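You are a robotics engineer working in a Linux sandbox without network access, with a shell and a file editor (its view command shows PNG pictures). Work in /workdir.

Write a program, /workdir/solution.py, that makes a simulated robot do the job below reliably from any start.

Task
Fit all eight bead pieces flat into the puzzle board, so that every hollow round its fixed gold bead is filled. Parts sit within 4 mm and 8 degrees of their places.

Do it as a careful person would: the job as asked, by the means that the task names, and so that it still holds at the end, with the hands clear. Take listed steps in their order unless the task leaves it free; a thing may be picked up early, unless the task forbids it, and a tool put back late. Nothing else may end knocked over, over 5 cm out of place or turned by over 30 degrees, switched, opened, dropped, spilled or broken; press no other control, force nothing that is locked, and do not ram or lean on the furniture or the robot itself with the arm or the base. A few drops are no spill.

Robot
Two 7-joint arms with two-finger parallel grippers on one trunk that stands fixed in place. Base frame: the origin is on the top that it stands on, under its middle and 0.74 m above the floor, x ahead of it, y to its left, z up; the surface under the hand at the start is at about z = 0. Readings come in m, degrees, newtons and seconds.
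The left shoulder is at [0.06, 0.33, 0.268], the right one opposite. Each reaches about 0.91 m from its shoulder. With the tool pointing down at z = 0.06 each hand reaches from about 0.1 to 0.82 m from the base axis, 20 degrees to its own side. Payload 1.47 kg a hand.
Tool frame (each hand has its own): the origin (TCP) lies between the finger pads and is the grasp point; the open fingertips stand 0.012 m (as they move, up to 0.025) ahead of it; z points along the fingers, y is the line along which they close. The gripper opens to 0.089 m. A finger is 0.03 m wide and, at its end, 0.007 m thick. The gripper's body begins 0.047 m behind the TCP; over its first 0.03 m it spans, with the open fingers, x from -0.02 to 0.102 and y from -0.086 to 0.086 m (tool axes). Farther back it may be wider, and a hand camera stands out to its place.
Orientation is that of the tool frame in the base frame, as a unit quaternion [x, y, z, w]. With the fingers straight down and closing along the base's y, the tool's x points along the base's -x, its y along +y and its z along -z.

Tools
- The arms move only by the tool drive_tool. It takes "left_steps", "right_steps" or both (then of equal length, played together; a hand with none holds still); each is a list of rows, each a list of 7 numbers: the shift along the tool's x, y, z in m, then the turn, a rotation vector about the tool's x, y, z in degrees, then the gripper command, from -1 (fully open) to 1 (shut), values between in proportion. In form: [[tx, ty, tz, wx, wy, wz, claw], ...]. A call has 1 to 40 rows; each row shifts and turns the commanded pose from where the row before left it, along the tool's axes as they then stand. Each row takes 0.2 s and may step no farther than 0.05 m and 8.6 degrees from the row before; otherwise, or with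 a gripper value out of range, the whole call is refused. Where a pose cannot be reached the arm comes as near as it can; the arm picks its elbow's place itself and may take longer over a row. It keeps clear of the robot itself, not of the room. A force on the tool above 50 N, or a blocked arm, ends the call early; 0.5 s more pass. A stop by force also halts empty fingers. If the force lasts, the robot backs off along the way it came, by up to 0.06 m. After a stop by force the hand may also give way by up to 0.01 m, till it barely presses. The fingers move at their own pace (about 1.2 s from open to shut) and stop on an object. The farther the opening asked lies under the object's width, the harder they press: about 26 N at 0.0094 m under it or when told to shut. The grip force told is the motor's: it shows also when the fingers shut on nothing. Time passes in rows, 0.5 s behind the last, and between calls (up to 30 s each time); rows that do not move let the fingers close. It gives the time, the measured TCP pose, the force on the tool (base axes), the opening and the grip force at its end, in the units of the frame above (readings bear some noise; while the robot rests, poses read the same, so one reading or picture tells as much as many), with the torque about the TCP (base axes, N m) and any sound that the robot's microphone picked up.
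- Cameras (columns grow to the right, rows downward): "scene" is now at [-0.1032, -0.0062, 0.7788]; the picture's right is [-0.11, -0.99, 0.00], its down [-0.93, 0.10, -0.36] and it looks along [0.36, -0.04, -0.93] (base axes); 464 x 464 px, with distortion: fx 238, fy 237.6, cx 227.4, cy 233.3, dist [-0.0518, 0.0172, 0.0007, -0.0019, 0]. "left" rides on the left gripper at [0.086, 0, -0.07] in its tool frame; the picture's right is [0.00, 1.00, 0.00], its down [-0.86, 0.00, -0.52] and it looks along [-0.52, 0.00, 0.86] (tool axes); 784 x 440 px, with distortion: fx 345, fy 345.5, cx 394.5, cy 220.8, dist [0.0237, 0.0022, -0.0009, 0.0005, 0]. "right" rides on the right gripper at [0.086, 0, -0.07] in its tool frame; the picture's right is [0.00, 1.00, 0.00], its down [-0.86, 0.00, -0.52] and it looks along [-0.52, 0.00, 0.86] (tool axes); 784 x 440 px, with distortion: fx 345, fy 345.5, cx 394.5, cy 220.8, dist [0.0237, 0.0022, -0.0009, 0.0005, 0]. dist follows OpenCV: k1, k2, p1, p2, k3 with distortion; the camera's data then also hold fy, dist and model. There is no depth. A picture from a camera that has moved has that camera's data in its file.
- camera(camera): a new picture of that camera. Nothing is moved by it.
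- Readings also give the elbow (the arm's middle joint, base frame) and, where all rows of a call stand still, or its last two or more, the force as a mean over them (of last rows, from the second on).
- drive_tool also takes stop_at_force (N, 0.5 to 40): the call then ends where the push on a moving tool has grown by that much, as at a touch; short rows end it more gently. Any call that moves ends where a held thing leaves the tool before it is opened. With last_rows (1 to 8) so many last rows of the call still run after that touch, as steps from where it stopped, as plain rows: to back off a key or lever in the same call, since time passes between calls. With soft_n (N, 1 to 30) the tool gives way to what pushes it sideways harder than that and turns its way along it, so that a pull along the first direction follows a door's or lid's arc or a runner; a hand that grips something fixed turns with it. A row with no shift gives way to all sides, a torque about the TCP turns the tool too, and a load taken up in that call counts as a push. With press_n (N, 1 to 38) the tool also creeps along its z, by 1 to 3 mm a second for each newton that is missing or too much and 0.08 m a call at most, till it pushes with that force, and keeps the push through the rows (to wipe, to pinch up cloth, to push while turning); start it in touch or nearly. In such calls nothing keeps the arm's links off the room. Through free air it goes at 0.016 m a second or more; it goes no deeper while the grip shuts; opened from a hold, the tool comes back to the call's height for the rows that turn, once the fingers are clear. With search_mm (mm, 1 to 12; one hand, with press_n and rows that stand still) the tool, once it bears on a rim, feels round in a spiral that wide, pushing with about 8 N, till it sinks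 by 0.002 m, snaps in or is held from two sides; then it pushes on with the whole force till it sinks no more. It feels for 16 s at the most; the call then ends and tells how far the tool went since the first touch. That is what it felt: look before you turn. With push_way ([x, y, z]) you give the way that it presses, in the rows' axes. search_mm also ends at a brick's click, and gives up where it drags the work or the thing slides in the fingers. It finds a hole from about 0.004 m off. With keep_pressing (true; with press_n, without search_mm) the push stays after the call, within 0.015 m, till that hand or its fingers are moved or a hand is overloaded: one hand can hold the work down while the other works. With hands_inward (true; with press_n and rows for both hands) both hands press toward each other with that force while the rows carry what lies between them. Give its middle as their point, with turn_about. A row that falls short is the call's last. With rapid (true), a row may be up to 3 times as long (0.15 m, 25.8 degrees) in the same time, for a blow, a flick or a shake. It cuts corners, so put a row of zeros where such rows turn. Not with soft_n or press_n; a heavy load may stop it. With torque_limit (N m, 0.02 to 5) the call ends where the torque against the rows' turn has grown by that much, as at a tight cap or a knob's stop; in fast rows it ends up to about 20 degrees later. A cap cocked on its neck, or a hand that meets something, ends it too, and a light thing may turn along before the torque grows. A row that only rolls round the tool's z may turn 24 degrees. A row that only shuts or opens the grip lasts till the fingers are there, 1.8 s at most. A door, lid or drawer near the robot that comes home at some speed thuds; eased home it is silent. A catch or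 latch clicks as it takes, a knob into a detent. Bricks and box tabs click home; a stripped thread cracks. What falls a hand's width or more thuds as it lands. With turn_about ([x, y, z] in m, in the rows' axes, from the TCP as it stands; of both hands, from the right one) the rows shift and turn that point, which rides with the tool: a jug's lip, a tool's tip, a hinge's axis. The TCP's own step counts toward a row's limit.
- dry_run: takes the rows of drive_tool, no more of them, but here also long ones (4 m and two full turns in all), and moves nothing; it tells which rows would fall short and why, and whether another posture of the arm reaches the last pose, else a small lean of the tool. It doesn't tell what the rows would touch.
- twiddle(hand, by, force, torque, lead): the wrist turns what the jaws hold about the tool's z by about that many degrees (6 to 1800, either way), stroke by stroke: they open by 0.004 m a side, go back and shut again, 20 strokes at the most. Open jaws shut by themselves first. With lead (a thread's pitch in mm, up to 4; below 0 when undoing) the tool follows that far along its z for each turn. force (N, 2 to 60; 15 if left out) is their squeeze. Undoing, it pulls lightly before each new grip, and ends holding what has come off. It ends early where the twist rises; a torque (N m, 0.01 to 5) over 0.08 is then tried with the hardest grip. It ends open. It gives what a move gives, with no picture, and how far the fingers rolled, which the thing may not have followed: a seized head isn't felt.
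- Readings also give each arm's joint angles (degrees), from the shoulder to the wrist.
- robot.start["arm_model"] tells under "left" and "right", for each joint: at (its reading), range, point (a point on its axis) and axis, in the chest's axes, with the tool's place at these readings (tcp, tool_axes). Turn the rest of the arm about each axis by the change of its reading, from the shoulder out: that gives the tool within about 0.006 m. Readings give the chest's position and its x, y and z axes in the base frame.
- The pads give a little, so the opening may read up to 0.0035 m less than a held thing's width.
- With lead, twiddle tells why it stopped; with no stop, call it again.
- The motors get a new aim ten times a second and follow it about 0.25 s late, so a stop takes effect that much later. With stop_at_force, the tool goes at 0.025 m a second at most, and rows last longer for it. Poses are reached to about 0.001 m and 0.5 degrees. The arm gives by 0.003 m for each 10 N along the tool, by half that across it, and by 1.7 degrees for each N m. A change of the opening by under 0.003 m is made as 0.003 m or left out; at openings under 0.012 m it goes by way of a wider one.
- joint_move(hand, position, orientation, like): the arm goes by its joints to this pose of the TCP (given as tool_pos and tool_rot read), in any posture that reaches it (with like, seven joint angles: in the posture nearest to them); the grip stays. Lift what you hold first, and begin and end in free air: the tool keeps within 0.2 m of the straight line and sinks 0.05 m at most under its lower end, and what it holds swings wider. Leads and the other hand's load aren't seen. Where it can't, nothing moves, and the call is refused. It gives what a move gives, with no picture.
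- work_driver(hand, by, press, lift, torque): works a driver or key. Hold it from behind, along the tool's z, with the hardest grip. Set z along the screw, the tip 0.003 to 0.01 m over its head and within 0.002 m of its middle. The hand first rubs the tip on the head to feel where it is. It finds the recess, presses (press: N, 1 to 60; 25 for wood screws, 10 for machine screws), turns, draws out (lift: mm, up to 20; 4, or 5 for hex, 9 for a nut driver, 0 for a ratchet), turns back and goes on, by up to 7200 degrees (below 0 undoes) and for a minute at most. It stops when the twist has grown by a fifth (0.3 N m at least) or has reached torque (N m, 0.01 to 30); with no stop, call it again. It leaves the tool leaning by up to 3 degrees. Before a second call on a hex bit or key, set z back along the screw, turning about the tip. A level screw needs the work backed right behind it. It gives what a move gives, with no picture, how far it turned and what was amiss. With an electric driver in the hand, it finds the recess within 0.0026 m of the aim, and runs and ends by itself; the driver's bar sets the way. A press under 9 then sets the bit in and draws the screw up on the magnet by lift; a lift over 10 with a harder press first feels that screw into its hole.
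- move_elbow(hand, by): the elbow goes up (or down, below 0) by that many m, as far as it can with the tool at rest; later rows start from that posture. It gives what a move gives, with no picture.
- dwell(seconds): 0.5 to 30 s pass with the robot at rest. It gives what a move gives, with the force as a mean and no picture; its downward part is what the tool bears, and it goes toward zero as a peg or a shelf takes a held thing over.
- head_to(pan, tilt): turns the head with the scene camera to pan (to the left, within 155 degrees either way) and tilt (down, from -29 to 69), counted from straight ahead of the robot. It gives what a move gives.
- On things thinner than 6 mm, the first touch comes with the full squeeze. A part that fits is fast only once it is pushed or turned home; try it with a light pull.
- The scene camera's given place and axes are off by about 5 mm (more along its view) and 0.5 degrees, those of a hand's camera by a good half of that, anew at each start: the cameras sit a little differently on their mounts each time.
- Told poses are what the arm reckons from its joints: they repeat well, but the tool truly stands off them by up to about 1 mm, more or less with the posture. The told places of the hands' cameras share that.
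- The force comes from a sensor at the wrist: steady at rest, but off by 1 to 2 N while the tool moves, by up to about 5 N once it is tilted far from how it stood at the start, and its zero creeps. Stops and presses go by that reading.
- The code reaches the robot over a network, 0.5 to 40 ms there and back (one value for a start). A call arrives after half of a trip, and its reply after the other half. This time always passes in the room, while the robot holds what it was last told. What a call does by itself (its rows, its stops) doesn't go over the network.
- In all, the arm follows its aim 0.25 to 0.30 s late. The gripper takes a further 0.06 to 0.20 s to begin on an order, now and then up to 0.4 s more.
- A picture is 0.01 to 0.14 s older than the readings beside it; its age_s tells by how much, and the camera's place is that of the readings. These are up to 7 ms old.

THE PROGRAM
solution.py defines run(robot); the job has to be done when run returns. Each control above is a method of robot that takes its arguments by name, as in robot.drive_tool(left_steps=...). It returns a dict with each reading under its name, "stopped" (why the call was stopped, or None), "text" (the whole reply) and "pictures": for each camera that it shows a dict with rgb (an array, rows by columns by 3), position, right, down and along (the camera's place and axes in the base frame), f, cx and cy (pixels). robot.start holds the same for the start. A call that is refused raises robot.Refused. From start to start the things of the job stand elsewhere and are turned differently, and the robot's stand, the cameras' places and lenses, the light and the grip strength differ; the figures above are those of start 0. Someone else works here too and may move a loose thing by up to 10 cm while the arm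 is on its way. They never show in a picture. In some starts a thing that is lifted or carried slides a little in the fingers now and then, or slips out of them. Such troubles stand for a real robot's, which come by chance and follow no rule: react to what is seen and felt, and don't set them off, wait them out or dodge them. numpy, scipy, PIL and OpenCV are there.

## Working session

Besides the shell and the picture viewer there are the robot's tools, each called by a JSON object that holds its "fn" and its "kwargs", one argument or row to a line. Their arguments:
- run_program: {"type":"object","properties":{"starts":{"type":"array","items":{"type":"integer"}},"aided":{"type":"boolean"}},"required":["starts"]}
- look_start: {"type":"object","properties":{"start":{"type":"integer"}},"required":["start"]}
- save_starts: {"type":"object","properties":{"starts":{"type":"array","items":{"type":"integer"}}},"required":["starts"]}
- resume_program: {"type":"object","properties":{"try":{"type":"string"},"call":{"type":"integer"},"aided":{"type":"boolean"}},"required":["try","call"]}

Start 0 reads:
time_s: 0.0
left_tool_pos: [0.4227, 0.1881, 0.2542]
left_tool_rot: [-0.001, 1.0, 0.0, 0.0]
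left_wrist_force: [0.0, 0.0, 0.0]
left_torque: [0.0, 0.0, 0.0]
left_finger_gap: 0.0888
left_gripper_force: 0.0
left_joint angles: [38.2, -16.9, -15.2, 129.3, -4.8, 67.1, -154.5]
left_elbow: [0.0389, 0.3642, 0.5631]
right_tool_pos: [0.4167, -0.2012, 0.306]
right_tool_rot: [0.0, 1.0, 0.0, 0.001]
right_wrist_force: [0.0, 0.0, 0.0]
right_torque: [0.0, 0.0, 0.0]
right_finger_gap: 0.0888
right_gripper_force: 0.2
right_joint angles: [80.7, -32.2, -47.7, 122.5, -23.5, 81.2, -138.4]
right_elbow: [0.0781, -0.4611, 0.5351]
chest position: [0.0001, -0.0001, 0.2681]
chest axes: [[1.0, 0.0004, 0.0], [-0.0004, 1.0, 0.0], [0.0, 0.0, 1.0]]
head pan, tilt: [-6.2, 68.8]
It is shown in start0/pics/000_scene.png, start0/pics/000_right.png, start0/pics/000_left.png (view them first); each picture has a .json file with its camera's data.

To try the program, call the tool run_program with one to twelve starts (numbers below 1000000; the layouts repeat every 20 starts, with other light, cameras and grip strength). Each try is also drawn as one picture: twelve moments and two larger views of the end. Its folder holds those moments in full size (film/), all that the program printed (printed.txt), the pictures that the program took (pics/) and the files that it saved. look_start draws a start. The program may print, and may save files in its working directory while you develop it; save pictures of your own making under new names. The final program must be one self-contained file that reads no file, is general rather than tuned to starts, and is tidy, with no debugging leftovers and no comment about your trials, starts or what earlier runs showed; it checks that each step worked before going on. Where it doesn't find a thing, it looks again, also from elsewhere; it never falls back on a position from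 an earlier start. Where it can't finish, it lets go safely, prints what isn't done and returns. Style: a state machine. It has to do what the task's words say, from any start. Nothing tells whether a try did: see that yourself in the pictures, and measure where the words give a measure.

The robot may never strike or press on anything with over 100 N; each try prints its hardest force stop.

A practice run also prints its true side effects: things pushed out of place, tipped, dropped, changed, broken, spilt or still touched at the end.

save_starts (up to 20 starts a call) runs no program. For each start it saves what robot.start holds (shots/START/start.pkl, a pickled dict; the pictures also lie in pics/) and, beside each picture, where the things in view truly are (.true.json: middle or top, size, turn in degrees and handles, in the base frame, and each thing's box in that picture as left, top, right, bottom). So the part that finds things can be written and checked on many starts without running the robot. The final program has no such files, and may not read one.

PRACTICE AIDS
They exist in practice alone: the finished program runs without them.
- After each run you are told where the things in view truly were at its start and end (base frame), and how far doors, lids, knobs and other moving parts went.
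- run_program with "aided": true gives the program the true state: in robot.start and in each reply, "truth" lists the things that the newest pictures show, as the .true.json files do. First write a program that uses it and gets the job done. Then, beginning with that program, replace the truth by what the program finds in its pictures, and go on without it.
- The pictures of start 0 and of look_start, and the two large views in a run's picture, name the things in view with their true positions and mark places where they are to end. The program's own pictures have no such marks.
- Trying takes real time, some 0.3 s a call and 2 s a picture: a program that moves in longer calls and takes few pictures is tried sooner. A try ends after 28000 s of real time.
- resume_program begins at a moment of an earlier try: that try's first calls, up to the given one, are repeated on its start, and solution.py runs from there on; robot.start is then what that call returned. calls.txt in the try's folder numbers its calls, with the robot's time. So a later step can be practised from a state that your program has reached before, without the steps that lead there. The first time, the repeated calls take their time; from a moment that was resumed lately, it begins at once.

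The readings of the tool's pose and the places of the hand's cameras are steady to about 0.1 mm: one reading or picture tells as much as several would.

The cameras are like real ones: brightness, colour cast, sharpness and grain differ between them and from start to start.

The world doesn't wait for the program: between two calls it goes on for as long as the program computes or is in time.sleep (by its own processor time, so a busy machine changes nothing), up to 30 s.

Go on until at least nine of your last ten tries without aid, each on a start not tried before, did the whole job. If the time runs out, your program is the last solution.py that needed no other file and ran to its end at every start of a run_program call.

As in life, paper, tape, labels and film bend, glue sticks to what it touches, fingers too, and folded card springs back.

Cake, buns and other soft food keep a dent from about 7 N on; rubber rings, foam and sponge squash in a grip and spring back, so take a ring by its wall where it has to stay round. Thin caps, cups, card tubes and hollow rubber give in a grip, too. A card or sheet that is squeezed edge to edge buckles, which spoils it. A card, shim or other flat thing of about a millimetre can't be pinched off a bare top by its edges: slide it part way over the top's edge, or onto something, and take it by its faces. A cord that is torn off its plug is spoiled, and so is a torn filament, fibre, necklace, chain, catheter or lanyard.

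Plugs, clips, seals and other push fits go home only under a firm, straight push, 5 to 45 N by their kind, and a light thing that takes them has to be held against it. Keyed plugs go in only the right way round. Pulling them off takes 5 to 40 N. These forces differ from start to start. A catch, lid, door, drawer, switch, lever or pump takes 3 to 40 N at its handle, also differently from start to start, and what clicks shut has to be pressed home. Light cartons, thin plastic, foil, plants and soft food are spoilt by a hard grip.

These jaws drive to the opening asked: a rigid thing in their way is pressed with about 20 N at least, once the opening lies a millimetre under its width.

```bash
cd /workdir; ls -laR . | head -50; cat start0/pics/*.json; nproc; free -g; python3 -c "import numpy, scipy, cv2, PIL; print(numpy.__version__, scipy.__version__, cv2.__version__, PIL.__version__)"; python3 --version
```

```text
.:
total 16
drwxr-xr-x  4 agent agent 4096 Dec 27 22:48 .
drwxr-xr-x 22 root  root  4096 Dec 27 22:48 ..
drwxr-xr-x  2 agent agent 4096 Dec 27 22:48 pics
drwxr-xr-x  3 agent agent 4096 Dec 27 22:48 start0

./pics:
total 8
drwxr-xr-x 2 agent agent 4096 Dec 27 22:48 .
drwxr-xr-x 4 agent agent 4096 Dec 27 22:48 ..

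./start0:
total 12
drwxr-xr-x 3 agent agent 4096 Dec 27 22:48 .
drwxr-xr-x 4 agent agent 4096 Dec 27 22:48 ..
drwxr-xr-x 2 agent agent 4096 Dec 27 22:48 pics

./start0/pics:
total 988
drwxr-xr-x 2 agent agent   4096 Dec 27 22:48 .
drwxr-xr-x 3 agent agent   4096 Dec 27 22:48 ..
-rw-r--r-- 1 agent agent    272 Jan  1  1970 000_left.json
-rw-r--r-- 1 agent agent 383759 Jan  1  1970 000_left.png
-rw-r--r-- 1 agent agent    271 Jan  1  1970 000_right.json
-rw-r--r-- 1 agent agent 321348 Jan  1  1970 000_right.png
-rw-r--r-- 1 agent agent    278 Jan  1  1970 000_scene.json
-rw-r--r-- 1 agent agent 279050 Jan  1  1970 000_scene.png
{"position": [0.3368, 0.1876, 0.3243], "right": [-0.0041, 1.0, 0.0009], "down": [0.8559, 0.003, 0.5172], "along": [0.5172, 0.0029, -0.8559], "f": 345.0, "cx": 394.5, "cy": 220.8, "fy": 345.5, "dist": [0.0237, 0.0022, -0.0009, 0.0005, 0], "model": "radial", "age_s": 0.036}{"position": [0.3303, -0.2015, 0.3755], "right": [-0.004, 1.0, 0.0005], "down": [0.8554, 0.0031, 0.518], "along": [0.518, 0.0025, -0.8554], "f": 345.0, "cx": 394.5, "cy": 220.8, "fy": 345.5, "dist": [0.0237, 0.0022, -0.0009, 0.0005, 0], "model": "radial", "age_s": 0.055}{"position": [-0.1032, -0.0062, 0.7788], "right": [-0.107, -0.9943, 0.0], "down": [-0.9267, 0.0997, -0.3624], "along": [0.3603, -0.0388, -0.932], "f": 238.0, "cx": 227.4, "cy": 233.3, "fy": 237.6, "dist": [-0.0518, 0.0172, 0.0007, -0.0019, 0], "model": "radial", "age_s": 0.031}2
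               total        used        free      shared  buff/cache   available
Mem:               3           0           3           0           0           3
Swap:              0           0           0
2.3.5 1.16.1 4.12.0 12.3.0
Python 3.13.15
```

View /workdir/start0/pics/000_scene.png

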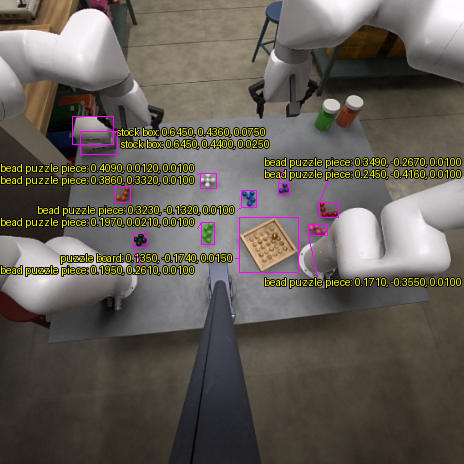

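View /workdir/start0/pics/000_left.png

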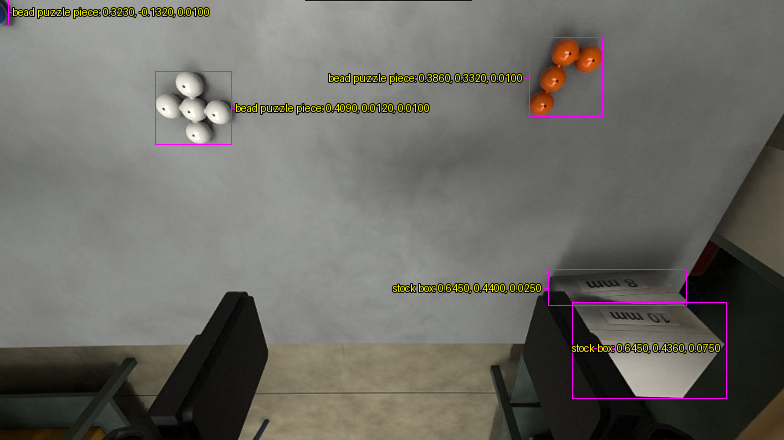

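View /workdir/start0/pics/000_right.png

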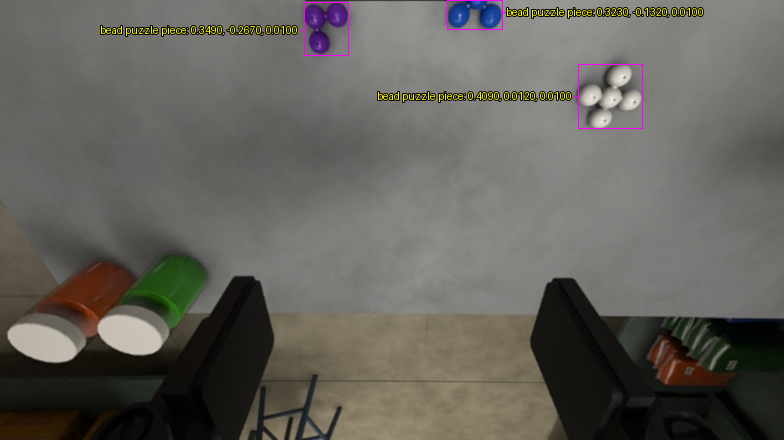

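{"fn": "save_starts", "kwargs": {
  "starts": [0,1,2,3,4,5,6,7,8,9,10,11,12,13,14,15,16,17,18,19]
}}

```text
shots/0: start.pkl, pics/000_scene.true.json, pics/000_right.true.json, pics/000_left.true.json
shots/1: start.pkl, pics/000_scene.true.json, pics/000_right.true.json, pics/000_left.true.json
shots/2: start.pkl, pics/000_scene.true.json, pics/000_right.true.json, pics/000_left.true.json
shots/3: start.pkl, pics/000_scene.true.json, pics/000_right.true.json, pics/000_left.true.json
shots/4: start.pkl, pics/000_scene.true.json, pics/000_right.true.json, pics/000_left.true.json
shots/5: start.pkl, pics/000_scene.true.json, pics/000_right.true.json, pics/000_left.true.json
shots/6: start.pkl, pics/000_scene.true.json, pics/000_right.true.json, pics/000_left.true.json
shots/7: start.pkl, pics/000_scene.true.json, pics/000_right.true.json, pics/000_left.true.json
shots/8: start.pkl, pics/000_scene.true.json, pics/000_right.true.json, pics/000_left.true.json
shots/9: start.pkl, pics/000_scene.true.json, pics/000_right.true.json, pics/000_left.true.json
shots/10: start.pkl, pics/000_scene.true.json, pics/000_right.true.json, pics/000_left.true.json
shots/11: start.pkl, pics/000_scene.true.json, pics/000_right.true.json, pics/000_left.true.json
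shots/12: start.pkl, pics/000_scene.true.json, pics/000_right.true.json, pics/000_left.true.json
shots/13: start.pkl, pics/000_scene.true.json, pics/000_right.true.json, pics/000_left.true.json
shots/14: start.pkl, pics/000_scene.true.json, pics/000_right.true.json, pics/000_left.true.json
shots/15: start.pkl, pics/000_scene.true.json, pics/000_right.true.json, pics/000_left.true.json
shots/16: start.pkl, pics/000_scene.true.json, pics/000_right.true.json, pics/000_left.true.json
shots/17: start.pkl, pics/000_scene.true.json, pics/000_right.true.json, pics/000_left.true.json
shots/18: start.pkl, pics/000_scene.true.json, pics/000_right.true.json, pics/000_left.true.json
shots/19: start.pkl, pics/000_scene.true.json, pics/000_right.true.json, pics/000_left.true.json
```

```bash
cd /workdir; ls shots/0 shots/0/pics; cat shots/0/pics/000_scene.true.json; python3 -c "
import pickle
s=pickle.load(open('shots/0/start.pkl','rb'))
for k,v in s.items():
    if k=='pictures':
        for c,p in v.items():
            print(c,{a:(b.shape if hasattr(b,'shape') and b.ndim>1 else b) for a,b in p.items()})
    else: print(k,repr(v))
"
```

```text
shots/0:
pics
start.pkl

shots/0/pics:
000_left.json
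000_left.png
000_left.true.json
000_right.json
000_right.png
000_right.true.json
000_scene.json
000_scene.png
000_scene.true.json
{"time_s": 0.0, "things": [{"name": "puzzle board", "centre": [0.135, -0.174, 0.015], "size": [0.143, 0.143, 0.03], "yaw": -157.0, "tilt": 0, "foot_top_z": [0.0, 0.03], "box": [239, 217, 298, 272]}, {"name": "bead puzzle piece", "centre": [0.245, -0.416, 0.01], "size": [0.061, 0.061, 0.02], "yaw": -2.0, "tilt": 0, "foot_top_z": [0.0, 0.02], "box": [319, 202, 338, 217]}, {"name": "bead puzzle piece", "centre": [0.386, 0.332, 0.01], "size": [0.061, 0.041, 0.02], "yaw": 166.0, "tilt": 0, "foot_top_z": [0.0, 0.02], "box": [115, 186, 130, 202]}, {"name": "bead puzzle piece", "centre": [0.323, -0.132, 0.01], "size": [0.061, 0.061, 0.02], "yaw": -47.0, "tilt": 0, "foot_top_z": [0.0, 0.02], "box": [241, 190, 256, 207]}, {"name": "bead puzzle piece", "centre": [0.197, 0.021, 0.01], "size": [0.061, 0.061, 0.02], "yaw": 33.0, "tilt": 0, "foot_top_z": [0.0, 0.02], "box": [201, 222, 214, 244]}, {"name": "bead puzzle piece", "centre": [0.409, 0.012, 0.01], "size": [0.061, 0.061, 0.02], "yaw": -97.0, "tilt": 0, "foot_top_z": [0.0, 0.02], "box": [200, 173, 216, 188]}, {"name": "bead puzzle piece", "centre": [0.349, -0.267, 0.01], "size": [0.041, 0.041, 0.02], "yaw": 5.0, "tilt": 0, "foot_top_z": [0.0, 0.02], "box": [278, 183, 289, 194]}, {"name": "bead puzzle piece", "centre": [0.171, -0.355, 0.01], "size": [0.061, 0.041, 0.02], "yaw": -84.0, "tilt": 0, "foot_top_z": [0.0, 0.02], "box": [308, 224, 327, 235]}, {"name": "bead puzzle piece", "centre": [0.195, 0.261, 0.01], "size": [0.041, 0.041, 0.02], "yaw": -148.0, "tilt": 0, "foot_top_z": [0.0, 0.02], "box": [133, 233, 147, 247]}, {"name": "stock box", "centre": [0.645, 0.436, 0.075], "size": [0.12, 0.085, 0.05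], "yaw": -92.0, "tilt": 0, "foot_top_z": [0.05, 0.1], "box": [72, 116, 113, 144]}, {"name": "stock box", "centre": [0.645, 0.44, 0.025], "size": [0.12, 0.085, 0.05], "yaw": -85.0, "tilt": 0, "foot_top_z": [0.0, 0.05], "box": [80, 131, 117, 154]}]}stopped None
text 'time_s: 0.0\nleft_tool_pos: [0.4227, 0.1881, 0.2542]\nleft_tool_rot: [-0.001, 1.0, 0.0, 0.0]\nleft_wrist_force: [0.0, 0.0, 0.0]\nleft_torque: [0.0, 0.0, 0.0]\nleft_finger_gap: 0.0888\nleft_gripper_force: 0.0\nleft_joint angles: [38.2, -16.9, -15.2, 129.3, -4.8, 67.1, -154.5]\nleft_elbow: [0.0389, 0.3642, 0.5631]\nright_tool_pos: [0.4167, -0.2012, 0.306]\nright_tool_rot: [0.0, 1.0, 0.0, 0.001]\nright_wrist_force: [0.0, 0.0, 0.0]\nright_torque: [0.0, 0.0, 0.0]\nright_finger_gap: 0.0888\nright_gripper_force: 0.2\nright_joint angles: [80.7, -32.2, -47.7, 122.5, -23.5, 81.2, -138.4]\nright_elbow: [0.0781, -0.4611, 0.5351]\nchest position: [0.0001, -0.0001, 0.2681]\nchest axes: [[1.0, 0.0004, 0.0], [-0.0004, 1.0, 0.0], [0.0, 0.0, 1.0]]\nhead pan, tilt: [-6.2, 68.8]'
time_s 0.0
left_tool_pos [0.4227, 0.1881, 0.2542]
left_tool_rot [-0.001, 1.0, 0.0, 0.0]
left_wrist_force [0.0, 0.0, 0.0]
left_torque [0.0, 0.0, 0.0]
left_finger_gap 0.0888
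left_gripper_force 0.0
left_joint angles [38.2, -16.9, -15.2, 129.3, -4.8, 67.1, -154.5]
left_elbow [0.0389, 0.3642, 0.5631]
right_tool_pos [0.4167, -0.2012, 0.306]
right_tool_rot [0.0, 1.0, 0.0, 0.001]
right_wrist_force [0.0, 0.0, 0.0]
right_torque [0.0, 0.0, 0.0]
right_finger_gap 0.0888
right_gripper_force 0.2
right_joint angles [80.7, -32.2, -47.7, 122.5, -23.5, 81.2, -138.4]
right_elbow [0.0781, -0.4611, 0.5351]
chest position [0.0001, -0.0001, 0.2681]
chest axes [[1.0, 0.0004, 0.0], [-0.0004, 1.0, 0.0], [0.0, 0.0, 1.0]]
head pan, tilt [-6.2, 68.8]
scene {'position': array([-0.1032, -0.0062,  0.7788]), 'right': array([-0.107 , -0.9943,  0.    ]), 'down': array([-0.9267,  0.0997, -0.3624]), 'along': array([ 0.3603, -0.0388, -0.932 ]), 'f': 238.0, 'cx': 227.4, 'cy': 233.3, 'fy': 237.6, 'dist': array([-0.0518,  0.0172,  0.0007, -0.0019,  0.    ]), 'model': 'radial', 'age_s': 0.031, 'rgb': (464, 464, 3)}
right {'position': array([ 0.3303, -0.2015,  0.3755]), 'right': array([-4.e-03,  1.e+00,  5.e-04]), 'down': array([0.8554, 0.0031, 0.518 ]), 'along': array([ 0.518 ,  0.0025, -0.8554]), 'f': 345.0, 'cx': 394.5, 'cy': 220.8, 'fy': 345.5, 'dist': array([ 0.0237,  0.0022, -0.0009,  0.0005,  0.    ]), 'model': 'radial', 'age_s': 0.055, 'rgb': (440, 784, 3)}
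left {'position': array([0.3368, 0.1876, 0.3243]), 'right': array([-4.1e-03,  1.0e+00,  9.0e-04]), 'down': array([0.8559, 0.003 , 0.5172]), 'along': array([ 0.5172,  0.0029, -0.8559]), 'f': 345.0, 'cx': 394.5, 'cy': 220.8, 'fy': 345.5, 'dist': array([ 0.0237,  0.0022, -0.0009,  0.0005,  0.    ]), 'model': 'radial', 'age_s': 0.036, 'rgb': (440, 784, 3)}
arm_model {'left': {'at': [38.2, -16.92, -15.2, 129.32, -4.76, 67.13, -154.49], 'range': [[-175.0, 175.0], [-116.0, 118.0], [-175.0, 175.0], [-3.0, 181.0], [-175.0, 175.0], [-95.0, 178.0], [-175.0, 175.0]], 'point': [[0.06, 0.33, 0.0], [0.06, 0.33, 0.0], [-0.007, 0.3827, 0.2804], [0.0396, 0.3636, 0.2951], [0.3543, 0.2207, 0.233], [0.3543, 0.2207, 0.233], [0.4229, 0.188, 0.136]], 'axis': [[0.0, 0.0, -1.0], [0.6184, 0.7858, 0.0], [0.2287, -0.1799, -0.9567], [0.3996, 0.9135, -0.0763], [-0.8317, 0.3963, 0.389], [0.4302, 0.9027, 0.0001], [0.0003, -0.0002, 1.0]], 'slides': [False, False, False, False, False, False, False], 'tcp': [0.4229, 0.1881, -0.0138], 'tool_axes': [[-1.0, -0.0005, 0.0003], [-0.0005, 1.0, 0.0002], [-0.0003, 0.0002, -1.0]]}, 'right': {'at': [80.73, -32.19, -47.67, 122.54, -23.53, 81.19, -138.37], 'range': [[-175.0, 175.0], [-116.0, 118.0], [-175.0, 175.0], [-3.0, 181.0], [-175.0, 175.0], [-95.0, 178.0], [-175.0, 175.0]], 'point': [[0.06, -0.33, 0.0], [0.06, -0.33, 0.0], [0.0349, -0.484, 0.248], [0.078, -0.4608, 0.2668], [0.3596, -0.2518, 0.2848], [0.3596, -0.2518, 0.2848], [0.4165, -0.2013, 0.1878]], 'axis': [[0.0, 0.0, 1.0], [-0.9869, 0.1611, 0.0], [-0.0858, -0.5258, 0.8463], [-0.5639, 0.7259, 0.3938], [0.7386, 0.6566, -0.1527], [-0.6645, 0.7473, -0.0008], [0.0009, -0.0003, -1.0]], 'slides': [False, False, False, False, False, False, False], 'tcp': [0.4166, -0.2013, 0.038], 'tool_axes': [[-1.0, -0.0003, -0.0009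], [-0.0003, 1.0, -0.0003], [0.0009, -0.0003, -1.0]]}}
```

```bash
cd /workdir; python3 -c "
import json,cv2,numpy as np
for s in range(20):
    t=json.load(open(f'shots/{s}/pics/000_scene.true.json'))['things']
    print('--',s, json.load(open(f'shots/{s}/pics/000_scene.json'))['position'])
    for x in t:
        print('  ',x['name'],x['centre'],x['size'],x['yaw'],x['tilt'])
ims=[cv2.imread(f'shots/{s}/pics/000_scene.png') for s in range(20)]
print([i.shape for i in ims])
"
```

```text
-- 0 [-0.1032, -0.0062, 0.7788]
   puzzle board [0.135, -0.174, 0.015] [0.143, 0.143, 0.03] -157.0 0
   bead puzzle piece [0.245, -0.416, 0.01] [0.061, 0.061, 0.02] -2.0 0
   bead puzzle piece [0.386, 0.332, 0.01] [0.061, 0.041, 0.02] 166.0 0
   bead puzzle piece [0.323, -0.132, 0.01] [0.061, 0.061, 0.02] -47.0 0
   bead puzzle piece [0.197, 0.021, 0.01] [0.061, 0.061, 0.02] 33.0 0
   bead puzzle piece [0.409, 0.012, 0.01] [0.061, 0.061, 0.02] -97.0 0
   bead puzzle piece [0.349, -0.267, 0.01] [0.041, 0.041, 0.02] 5.0 0
   bead puzzle piece [0.171, -0.355, 0.01] [0.061, 0.041, 0.02] -84.0 0
   bead puzzle piece [0.195, 0.261, 0.01] [0.041, 0.041, 0.02] -148.0 0
   stock box [0.645, 0.436, 0.075] [0.12, 0.085, 0.05] -92.0 0
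   stock box [0.645, 0.44, 0.025] [0.12, 0.085, 0.05] -85.0 0
-- 1 [-0.0952, 0.0074, 0.7855]
   puzzle board [0.226, -0.022, 0.015] [0.143, 0.143, 0.03] -125.0 0
   bead puzzle piece [0.393, 0.132, 0.01] [0.061, 0.061, 0.02] 26.0 0
   bead puzzle piece [0.378, -0.2, 0.01] [0.061, 0.041, 0.02] -21.0 0
   bead puzzle piece [0.441, 0.336, 0.01] [0.061, 0.061, 0.02] -100.0 0
   bead puzzle piece [0.477, -0.008, 0.01] [0.061, 0.061, 0.02] 74.0 0
   bead puzzle piece [0.259, -0.19, 0.01] [0.061, 0.061, 0.02] -2.0 0
   bead puzzle piece [0.219, 0.173, 0.01] [0.041, 0.041, 0.02] -73.0 0
   bead puzzle piece [0.311, 0.259, 0.01] [0.061, 0.041, 0.02] -159.0 0
   bead puzzle piece [0.542, -0.205, 0.01] [0.041, 0.041, 0.02] -176.0 0
-- 2 [-0.0942, 0.0015, 0.786]
   puzzle board [0.192, -0.127, 0.015] [0.143, 0.143, 0.03] 63.0 0
   bead puzzle piece [0.234, 0.166, 0.01] [0.061, 0.061, 0.02] -167.0 0
   bead puzzle piece [0.525, 0.159, 0.01] [0.061, 0.041, 0.02] 157.0 0
   bead puzzle piece [0.173, -0.293, 0.01] [0.061, 0.061, 0.02] -122.0 0
   bead puzzle piece [0.352, 0.307, 0.01] [0.061, 0.061, 0.02] 165.0 0
   bead puzzle piece [0.341, 0.051, 0.01] [0.061, 0.061, 0.02] 159.0 0
   bead puzzle piece [0.429, -0.013, 0.01] [0.041, 0.041, 0.02] 82.0 0
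   bead puzzle piece [0.573, -0.17, 0.01] [0.061, 0.041, 0.02] -158.0 0
   bead puzzle piece [0.393, 0.183, 0.01] [0.041, 0.041, 0.02] -78.0 0
-- 3 [-0.0965, 0.0037, 0.784]
   puzzle board [0.224, 0.059, 0.015] [0.143, 0.143, 0.03] 107.0 0
   bead puzzle piece [0.253, -0.132, 0.01] [0.061, 0.061, 0.02] 74.0 0
   bead puzzle piece [0.494, 0.368, 0.01] [0.061, 0.041, 0.02] 154.0 0
   bead puzzle piece [0.113, -0.207, 0.01] [0.061, 0.061, 0.02] 162.0 0
   bead puzzle piece [0.25, 0.222, 0.01] [0.061, 0.061, 0.02] 127.0 0
   bead puzzle piece [0.49, 0.265, 0.01] [0.061, 0.061, 0.02] 141.0 0
   bead puzzle piece [0.509, -0.245, 0.01] [0.041, 0.041, 0.02] 94.0 0
   bead puzzle piece [0.399, -0.01, 0.01] [0.061, 0.041, 0.02] -87.0 0
   bead puzzle piece [0.469, 0.124, 0.01] [0.041, 0.041, 0.02] -172.0 0
   stock box [0.695, 0.586, 0.075] [0.12, 0.085, 0.05] -92.0 0
   stock box [0.695, 0.59, 0.025] [0.12, 0.085, 0.05] -85.0 0
-- 4 [-0.089, 0.0065, 0.7914]
   puzzle board [0.537, 0.049, 0.015] [0.143, 0.143, 0.03] 109.0 0
   bead puzzle piece [0.315, 0.02, 0.01] [0.061, 0.061, 0.02] 28.0 0
   bead puzzle piece [0.464, -0.174, 0.01] [0.061, 0.041, 0.02] 77.0 0
   bead puzzle piece [0.32, 0.235, 0.01] [0.061, 0.061, 0.02] -174.0 0
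   bead puzzle piece [0.371, -0.195, 0.01] [0.061, 0.061, 0.02] -151.0 0
   bead puzzle piece [0.259, -0.096, 0.01] [0.061, 0.061, 0.02] 38.0 0
   bead puzzle piece [0.59, 0.269, 0.01] [0.041, 0.041, 0.02] 109.0 0
   bead puzzle piece [0.315, 0.14, 0.01] [0.061, 0.041, 0.02] 9.0 0
   bead puzzle piece [0.558, -0.236, 0.01] [0.041, 0.041, 0.02] -20.0 0
-- 5 [-0.0944, -0.0101, 0.7865]
   puzzle board [0.32, -0.098, 0.015] [0.143, 0.143, 0.03] 8.0 0
   bead puzzle piece [0.468, 0.184, 0.01] [0.061, 0.061, 0.02] 94.0 0
   bead puzzle piece [0.278, -0.242, 0.01] [0.061, 0.041, 0.02] -163.0 0
   bead puzzle piece [0.267, 0.108, 0.01] [0.061, 0.061, 0.02] 147.0 0
   bead puzzle piece [0.522, -0.204, 0.01] [0.061, 0.061, 0.02] 151.0 0
   bead puzzle piece [0.295, 0.28, 0.01] [0.041, 0.041, 0.02] 131.0 0
   bead puzzle piece [0.16, 0.038, 0.01] [0.061, 0.041, 0.02] -5.0 0
   bead puzzle piece [0.161, -0.233, 0.01] [0.041, 0.041, 0.02] -88.0 0
-- 6 [-0.0919, 0.0079, 0.7886]
   puzzle board [0.468, 0.096, 0.015] [0.143, 0.143, 0.03] -149.0 0
   bead puzzle piece [0.188, -0.168, 0.01] [0.061, 0.061, 0.02] 159.0 0
   bead puzzle piece [0.164, 0.157, 0.01] [0.061, 0.041, 0.02] 117.0 0
   bead puzzle piece [0.287, -0.129, 0.01] [0.061, 0.061, 0.02] 157.0 0
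   bead puzzle piece [0.307, 0.053, 0.01] [0.061, 0.061, 0.02] 80.0 0
   bead puzzle piece [0.269, 0.147, 0.01] [0.061, 0.061, 0.02] 57.0 0
   bead puzzle piece [0.404, -0.175, 0.01] [0.041, 0.041, 0.02] -55.0 0
   bead puzzle piece [0.491, -0.053, 0.01] [0.061, 0.041, 0.02] -25.0 0
   bead puzzle piece [0.195, 0.011, 0.01] [0.041, 0.041, 0.02] 84.0 0
   stock jar [0.698, -0.35, 0.055] [0.072, 0.072, 0.11] 130.0 0
-- 7 [-0.09, 0.0151, 0.7918]
   puzzle board [0.273, 0.134, 0.015] [0.143, 0.143, 0.03] -66.0 0
   bead puzzle piece [0.167, -0.202, 0.01] [0.061, 0.061, 0.02] 150.0 0
   bead puzzle piece [0.435, 0.207, 0.01] [0.061, 0.041, 0.02] -1.0 0
   bead puzzle piece [0.301, -0.117, 0.01] [0.061, 0.061, 0.02] -68.0 0
   bead puzzle piece [0.459, 0.043, 0.01] [0.061, 0.061, 0.02] -147.0 0
   bead puzzle piece [0.594, 0.177, 0.01] [0.061, 0.061, 0.02] 28.0 0
   bead puzzle piece [0.506, -0.179, 0.01] [0.041, 0.041, 0.02] -128.0 0
   bead puzzle piece [0.328, -0.252, 0.01] [0.061, 0.041, 0.02] 118.0 0
   stock box [0.695, 0.536, 0.075] [0.12, 0.085, 0.05] -92.0 0
   stock box [0.695, 0.54, 0.025] [0.12, 0.085, 0.05] -85.0 0
-- 8 [-0.0927, -0.0011, 0.7873]
   puzzle board [0.467, 0.045, 0.015] [0.143, 0.143, 0.03] -124.0 0
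   bead puzzle piece [0.188, 0.06, 0.01] [0.061, 0.061, 0.02] -117.0 0
   bead puzzle piece [0.269, 0.255, 0.01] [0.061, 0.041, 0.02] 86.0 0
   bead puzzle piece [0.294, -0.141, 0.01] [0.061, 0.061, 0.02] 27.0 0
   bead puzzle piece [0.415, 0.308, 0.01] [0.061, 0.061, 0.02] -162.0 0
   bead puzzle piece [0.289, 0.094, 0.01] [0.061, 0.061, 0.02] -115.0 0
   bead puzzle piece [0.204, -0.07, 0.01] [0.041, 0.041, 0.02] 166.0 0
   bead puzzle piece [0.288, -0.333, 0.01] [0.061, 0.041, 0.02] 124.0 0
   bead puzzle piece [0.202, 0.145, 0.01] [0.041, 0.041, 0.02] 172.0 0
-- 9 [-0.1036, 0.0099, 0.7789]
   puzzle board [0.246, 0.006, 0.015] [0.143, 0.143, 0.03] -16.0 0
   bead puzzle piece [0.395, -0.171, 0.01] [0.061, 0.061, 0.02] -172.0 0
   bead puzzle piece [0.258, 0.203, 0.01] [0.061, 0.041, 0.02] 77.0 0
   bead puzzle piece [0.178, -0.155, 0.01] [0.061, 0.061, 0.02] 171.0 0
   bead puzzle piece [0.408, -0.059, 0.01] [0.061, 0.061, 0.02] 156.0 0
   bead puzzle piece [0.436, 0.162, 0.01] [0.061, 0.061, 0.02] -50.0 0
   bead puzzle piece [0.497, 0.067, 0.01] [0.041, 0.041, 0.02] -81.0 0
   bead puzzle piece [0.31, -0.156, 0.01] [0.061, 0.041, 0.02] -48.0 0
   bead puzzle piece [0.322, 0.302, 0.01] [0.041, 0.041, 0.02] -49.0 0
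   stock box [0.695, 0.536, 0.075] [0.12, 0.085, 0.05] -92.0 0
   stock box [0.695, 0.54, 0.025] [0.12, 0.085, 0.05] -85.0 0
-- 10 [-0.0918, -0.0091, 0.7888]
   puzzle board [0.276, -0.024, 0.015] [0.143, 0.143, 0.03] -88.0 0
   bead puzzle piece [0.127, -0.095, 0.01] [0.061, 0.061, 0.02] 68.0 0
   bead puzzle piece [0.342, 0.289, 0.01] [0.061, 0.041, 0.02] -116.0 0
   bead puzzle piece [0.315, 0.144, 0.01] [0.061, 0.061, 0.02] -52.0 0
   bead puzzle piece [0.171, 0.216, 0.01] [0.061, 0.061, 0.02] -149.0 0
   bead puzzle piece [0.475, -0.005, 0.01] [0.041, 0.041, 0.02] 112.0 0
   bead puzzle piece [0.317, -0.249, 0.01] [0.061, 0.041, 0.02] 125.0 0
   bead puzzle piece [0.422, 0.171, 0.01] [0.041, 0.041, 0.02] 12.0 0
   stock box [0.645, 0.486, 0.075] [0.12, 0.085, 0.05] -92.0 0
   stock box [0.645, 0.49, 0.025] [0.12, 0.085, 0.05] -85.0 0
-- 11 [-0.0954, 0.0078, 0.7852]
   puzzle board [0.334, 0.022, 0.015] [0.143, 0.143, 0.03] -178.0 0
   bead puzzle piece [0.122, 0.114, 0.01] [0.061, 0.061, 0.02] -4.0 0
   bead puzzle piece [0.42, 0.304, 0.01] [0.061, 0.041, 0.02] 42.0 0
   bead puzzle piece [0.325, -0.125, 0.01] [0.061, 0.061, 0.02] -82.0 0
   bead puzzle piece [0.191, 0.282, 0.01] [0.061, 0.061, 0.02] -62.0 0
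   bead puzzle piece [0.355, 0.189, 0.01] [0.061, 0.061, 0.02] -145.0 0
   bead puzzle piece [0.285, -0.274, 0.01] [0.041, 0.041, 0.02] 65.0 0
   bead puzzle piece [0.475, 0.134, 0.01] [0.061, 0.041, 0.02] -107.0 0
   bead puzzle piece [0.212, -0.042, 0.01] [0.041, 0.041, 0.02] 54.0 0
   stock jar [0.698, -0.35, 0.055] [0.072, 0.072, 0.11] 130.0 0
-- 12 [-0.0916, -0.0044, 0.7856]
   puzzle board [0.405, 0.048, 0.015] [0.143, 0.143, 0.03] -80.0 0
   bead puzzle piece [0.105, 0.081, 0.01] [0.061, 0.061, 0.02] -50.0 0
   bead puzzle piece [0.196, -0.019, 0.01] [0.061, 0.041, 0.02] 52.0 0
   bead puzzle piece [0.267, -0.187, 0.01] [0.061, 0.061, 0.02] -15.0 0
   bead puzzle piece [0.243, 0.078, 0.01] [0.061, 0.061, 0.02] -176.0 0
   bead puzzle piece [0.287, 0.216, 0.01] [0.061, 0.061, 0.02] 57.0 0
   bead puzzle piece [0.054, -0.126, 0.01] [0.041, 0.041, 0.02] 156.0 0
   bead puzzle piece [0.354, -0.226, 0.01] [0.061, 0.041, 0.02] -81.0 0
   bead puzzle piece [0.089, 0.224, 0.01] [0.041, 0.041, 0.02] -137.0 0
   stock box [0.595, 0.486, 0.075] [0.12, 0.085, 0.05] -92.0 0
   stock box [0.595, 0.49, 0.025] [0.12, 0.085, 0.05] -85.0 0
-- 13 [-0.0865, -0.0006, 0.7939]
   puzzle board [0.296, 0.048, 0.015] [0.143, 0.143, 0.03] -3.0 0
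   bead puzzle piece [0.536, 0.151, 0.01] [0.061, 0.061, 0.02] 68.0 0
   bead puzzle piece [0.278, -0.141, 0.01] [0.061, 0.041, 0.02] 121.0 0
   bead puzzle piece [0.396, 0.356, 0.01] [0.061, 0.061, 0.02] 12.0 0
   bead puzzle piece [0.43, 0.176, 0.01] [0.061, 0.061, 0.02] -47.0 0
   bead puzzle piece [0.173, -0.281, 0.01] [0.061, 0.061, 0.02] 170.0 0
   bead puzzle piece [0.41, -0.073, 0.01] [0.041, 0.041, 0.02] -54.0 0
   bead puzzle piece [0.25, 0.202, 0.01] [0.061, 0.041, 0.02] -6.0 0
   bead puzzle piece [0.567, -0.153, 0.01] [0.041, 0.041, 0.02] 171.0 0
-- 14 [-0.1017, -0.0027, 0.7797]
   puzzle board [0.237, -0.07, 0.015] [0.143, 0.143, 0.03] 79.0 0
   bead puzzle piece [0.19, 0.084, 0.01] [0.061, 0.061, 0.02] -68.0 0
   bead puzzle piece [0.16, -0.251, 0.01] [0.061, 0.041, 0.02] 85.0 0
   bead puzzle piece [0.292, 0.169, 0.01] [0.061, 0.061, 0.02] 32.0 0
   bead puzzle piece [0.46, -0.164, 0.01] [0.061, 0.061, 0.02] 131.0 0
   bead puzzle piece [0.071, -0.149, 0.01] [0.061, 0.061, 0.02] -156.0 0
   bead puzzle piece [0.003, 0.224, 0.01] [0.041, 0.041, 0.02] -129.0 0
   bead puzzle piece [0.102, -0.012, 0.01] [0.061, 0.041, 0.02] -171.0 0
   bead puzzle piece [0.295, -0.203, 0.01] [0.041, 0.041, 0.02] 77.0 0
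-- 15 [-0.0927, 0.005, 0.7876]
   puzzle board [0.451, 0.214, 0.015] [0.143, 0.143, 0.03] 88.0 0
   bead puzzle piece [0.305, -0.068, 0.01] [0.061, 0.061, 0.02] -131.0 0
   bead puzzle piece [0.522, 0.055, 0.01] [0.061, 0.041, 0.02] -120.0 0
   bead puzzle piece [0.551, -0.133, 0.01] [0.061, 0.061, 0.02] 171.0 0
   bead puzzle piece [0.275, 0.166, 0.01] [0.061, 0.061, 0.02] 161.0 0
   bead puzzle piece [0.222, 0.265, 0.01] [0.061, 0.061, 0.02] -110.0 0
   bead puzzle piece [0.334, -0.266, 0.01] [0.041, 0.041, 0.02] -114.0 0
   bead puzzle piece [0.428, -0.061, 0.01] [0.061, 0.041, 0.02] 26.0 0
   bead puzzle piece [0.201, -0.016, 0.01] [0.041, 0.041, 0.02] -166.0 0
   stock jar [0.698, -0.35, 0.055] [0.072, 0.072, 0.11] 130.0 0
-- 16 [-0.0962, 0.0093, 0.7847]
   puzzle board [0.399, 0.099, 0.015] [0.143, 0.143, 0.03] 75.0 0
   bead puzzle piece [0.431, -0.217, 0.01] [0.061, 0.061, 0.02] 84.0 0
   bead puzzle piece [0.544, 0.284, 0.01] [0.061, 0.041, 0.02] 99.0 0
   bead puzzle piece [0.116, -0.211, 0.01] [0.061, 0.061, 0.02] 170.0 0
   bead puzzle piece [0.157, 0.002, 0.01] [0.061, 0.061, 0.02] -155.0 0
   bead puzzle piece [0.169, 0.212, 0.01] [0.061, 0.061, 0.02] -160.0 0
   bead puzzle piece [0.341, -0.046, 0.01] [0.041, 0.041, 0.02] 24.0 0
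   bead puzzle piece [0.183, -0.114, 0.01] [0.061, 0.041, 0.02] 51.0 0
   bead puzzle piece [0.261, 0.11, 0.01] [0.041, 0.041, 0.02] 129.0 0
-- 17 [-0.0925, -0.0051, 0.7878]
   puzzle board [0.303, -0.044, 0.015] [0.143, 0.143, 0.03] -80.0 0
   bead puzzle piece [0.333, 0.132, 0.01] [0.061, 0.061, 0.02] 114.0 0
   bead puzzle piece [0.15, 0.019, 0.01] [0.061, 0.041, 0.02] -1.0 0
   bead puzzle piece [0.336, -0.354, 0.01] [0.061, 0.061, 0.02] 86.0 0
   bead puzzle piece [0.215, 0.278, 0.01] [0.061, 0.061, 0.02] -75.0 0
   bead puzzle piece [0.235, 0.174, 0.01] [0.061, 0.061, 0.02] -7.0 0
   bead puzzle piece [0.236, -0.277, 0.01] [0.041, 0.041, 0.02] -91.0 0
   bead puzzle piece [0.45, -0.123, 0.01] [0.061, 0.041, 0.02] 92.0 0
   bead puzzle piece [0.483, 0.264, 0.01] [0.041, 0.041, 0.02] -25.0 0
   stock box [0.695, 0.486, 0.075] [0.12, 0.085, 0.05] -92.0 0
-- 18 [-0.0947, 0.006, 0.7856]
   puzzle board [0.315, 0.034, 0.015] [0.143, 0.143, 0.03] 153.0 0
   bead puzzle piece [0.113, 0.214, 0.01] [0.061, 0.061, 0.02] 60.0 0
   bead puzzle piece [0.297, -0.218, 0.01] [0.061, 0.041, 0.02] -115.0 0
   bead puzzle piece [0.537, 0.175, 0.01] [0.061, 0.061, 0.02] -145.0 0
   bead puzzle piece [0.471, -0.124, 0.01] [0.061, 0.061, 0.02] 153.0 0
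   bead puzzle piece [0.515, -0.259, 0.01] [0.061, 0.061, 0.02] -22.0 0
   bead puzzle piece [0.407, 0.199, 0.01] [0.041, 0.041, 0.02] -154.0 0
   bead puzzle piece [0.288, 0.359, 0.01] [0.061, 0.041, 0.02] -163.0 0
   bead puzzle piece [0.527, 0.084, 0.01] [0.041, 0.041, 0.02] 55.0 0
-- 19 [-0.0945, 0.0084, 0.7861]
   puzzle board [0.36, -0.009, 0.015] [0.143, 0.143, 0.03] 93.0 0
   bead puzzle piece [0.431, 0.144, 0.01] [0.061, 0.061, 0.02] 54.0 0
   bead puzzle piece [0.546, -0.279, 0.01] [0.061, 0.041, 0.02] -146.0 0
   bead puzzle piece [0.462, 0.379, 0.01] [0.061, 0.061, 0.02] 33.0 0
   bead puzzle piece [0.197, 0.043, 0.01] [0.061, 0.061, 0.02] 162.0 0
   bead puzzle piece [0.393, -0.19, 0.01] [0.061, 0.061, 0.02] 125.0 0
   bead puzzle piece [0.321, 0.215, 0.01] [0.041, 0.041, 0.02] 32.0 0
   bead puzzle piece [0.171, 0.131, 0.01] [0.061, 0.041, 0.02] 10.0 0
   bead puzzle piece [0.533, -0.018, 0.01] [0.041, 0.041, 0.02] 66.0 0
[(464, 464, 3), (464, 464, 3), (464, 464, 3), (464, 464, 3), (464, 464, 3), (464, 464, 3), (464, 464, 3), (464, 464, 3), (464, 464, 3), (464, 464, 3), (464, 464, 3), (464, 464, 3), (464, 464, 3), (464, 464, 3), (464, 464, 3), (464, 464, 3), (464, 464, 3), (464, 464, 3), (464, 464, 3), (464, 464, 3)]
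```

```bash
cd /workdir; mkdir -p viz; python3 -c "
import json,cv2,numpy as np
ims=[cv2.imread(f'shots/{s}/pics/000_scene.png') for s in range(20)]
for k in range(0,20,4):
    t=[cv2.resize(i[60:360,20:444],None,fx=2,fy=2,interpolation=cv2.INTER_CUBIC) for i in ims[k:k+4]]
    cv2.imwrite(f'viz/scene_{k}.png',np.vstack([np.hstack(t[:2]),np.hstack(t[2:])]))
"
```

```text
(no output)
```

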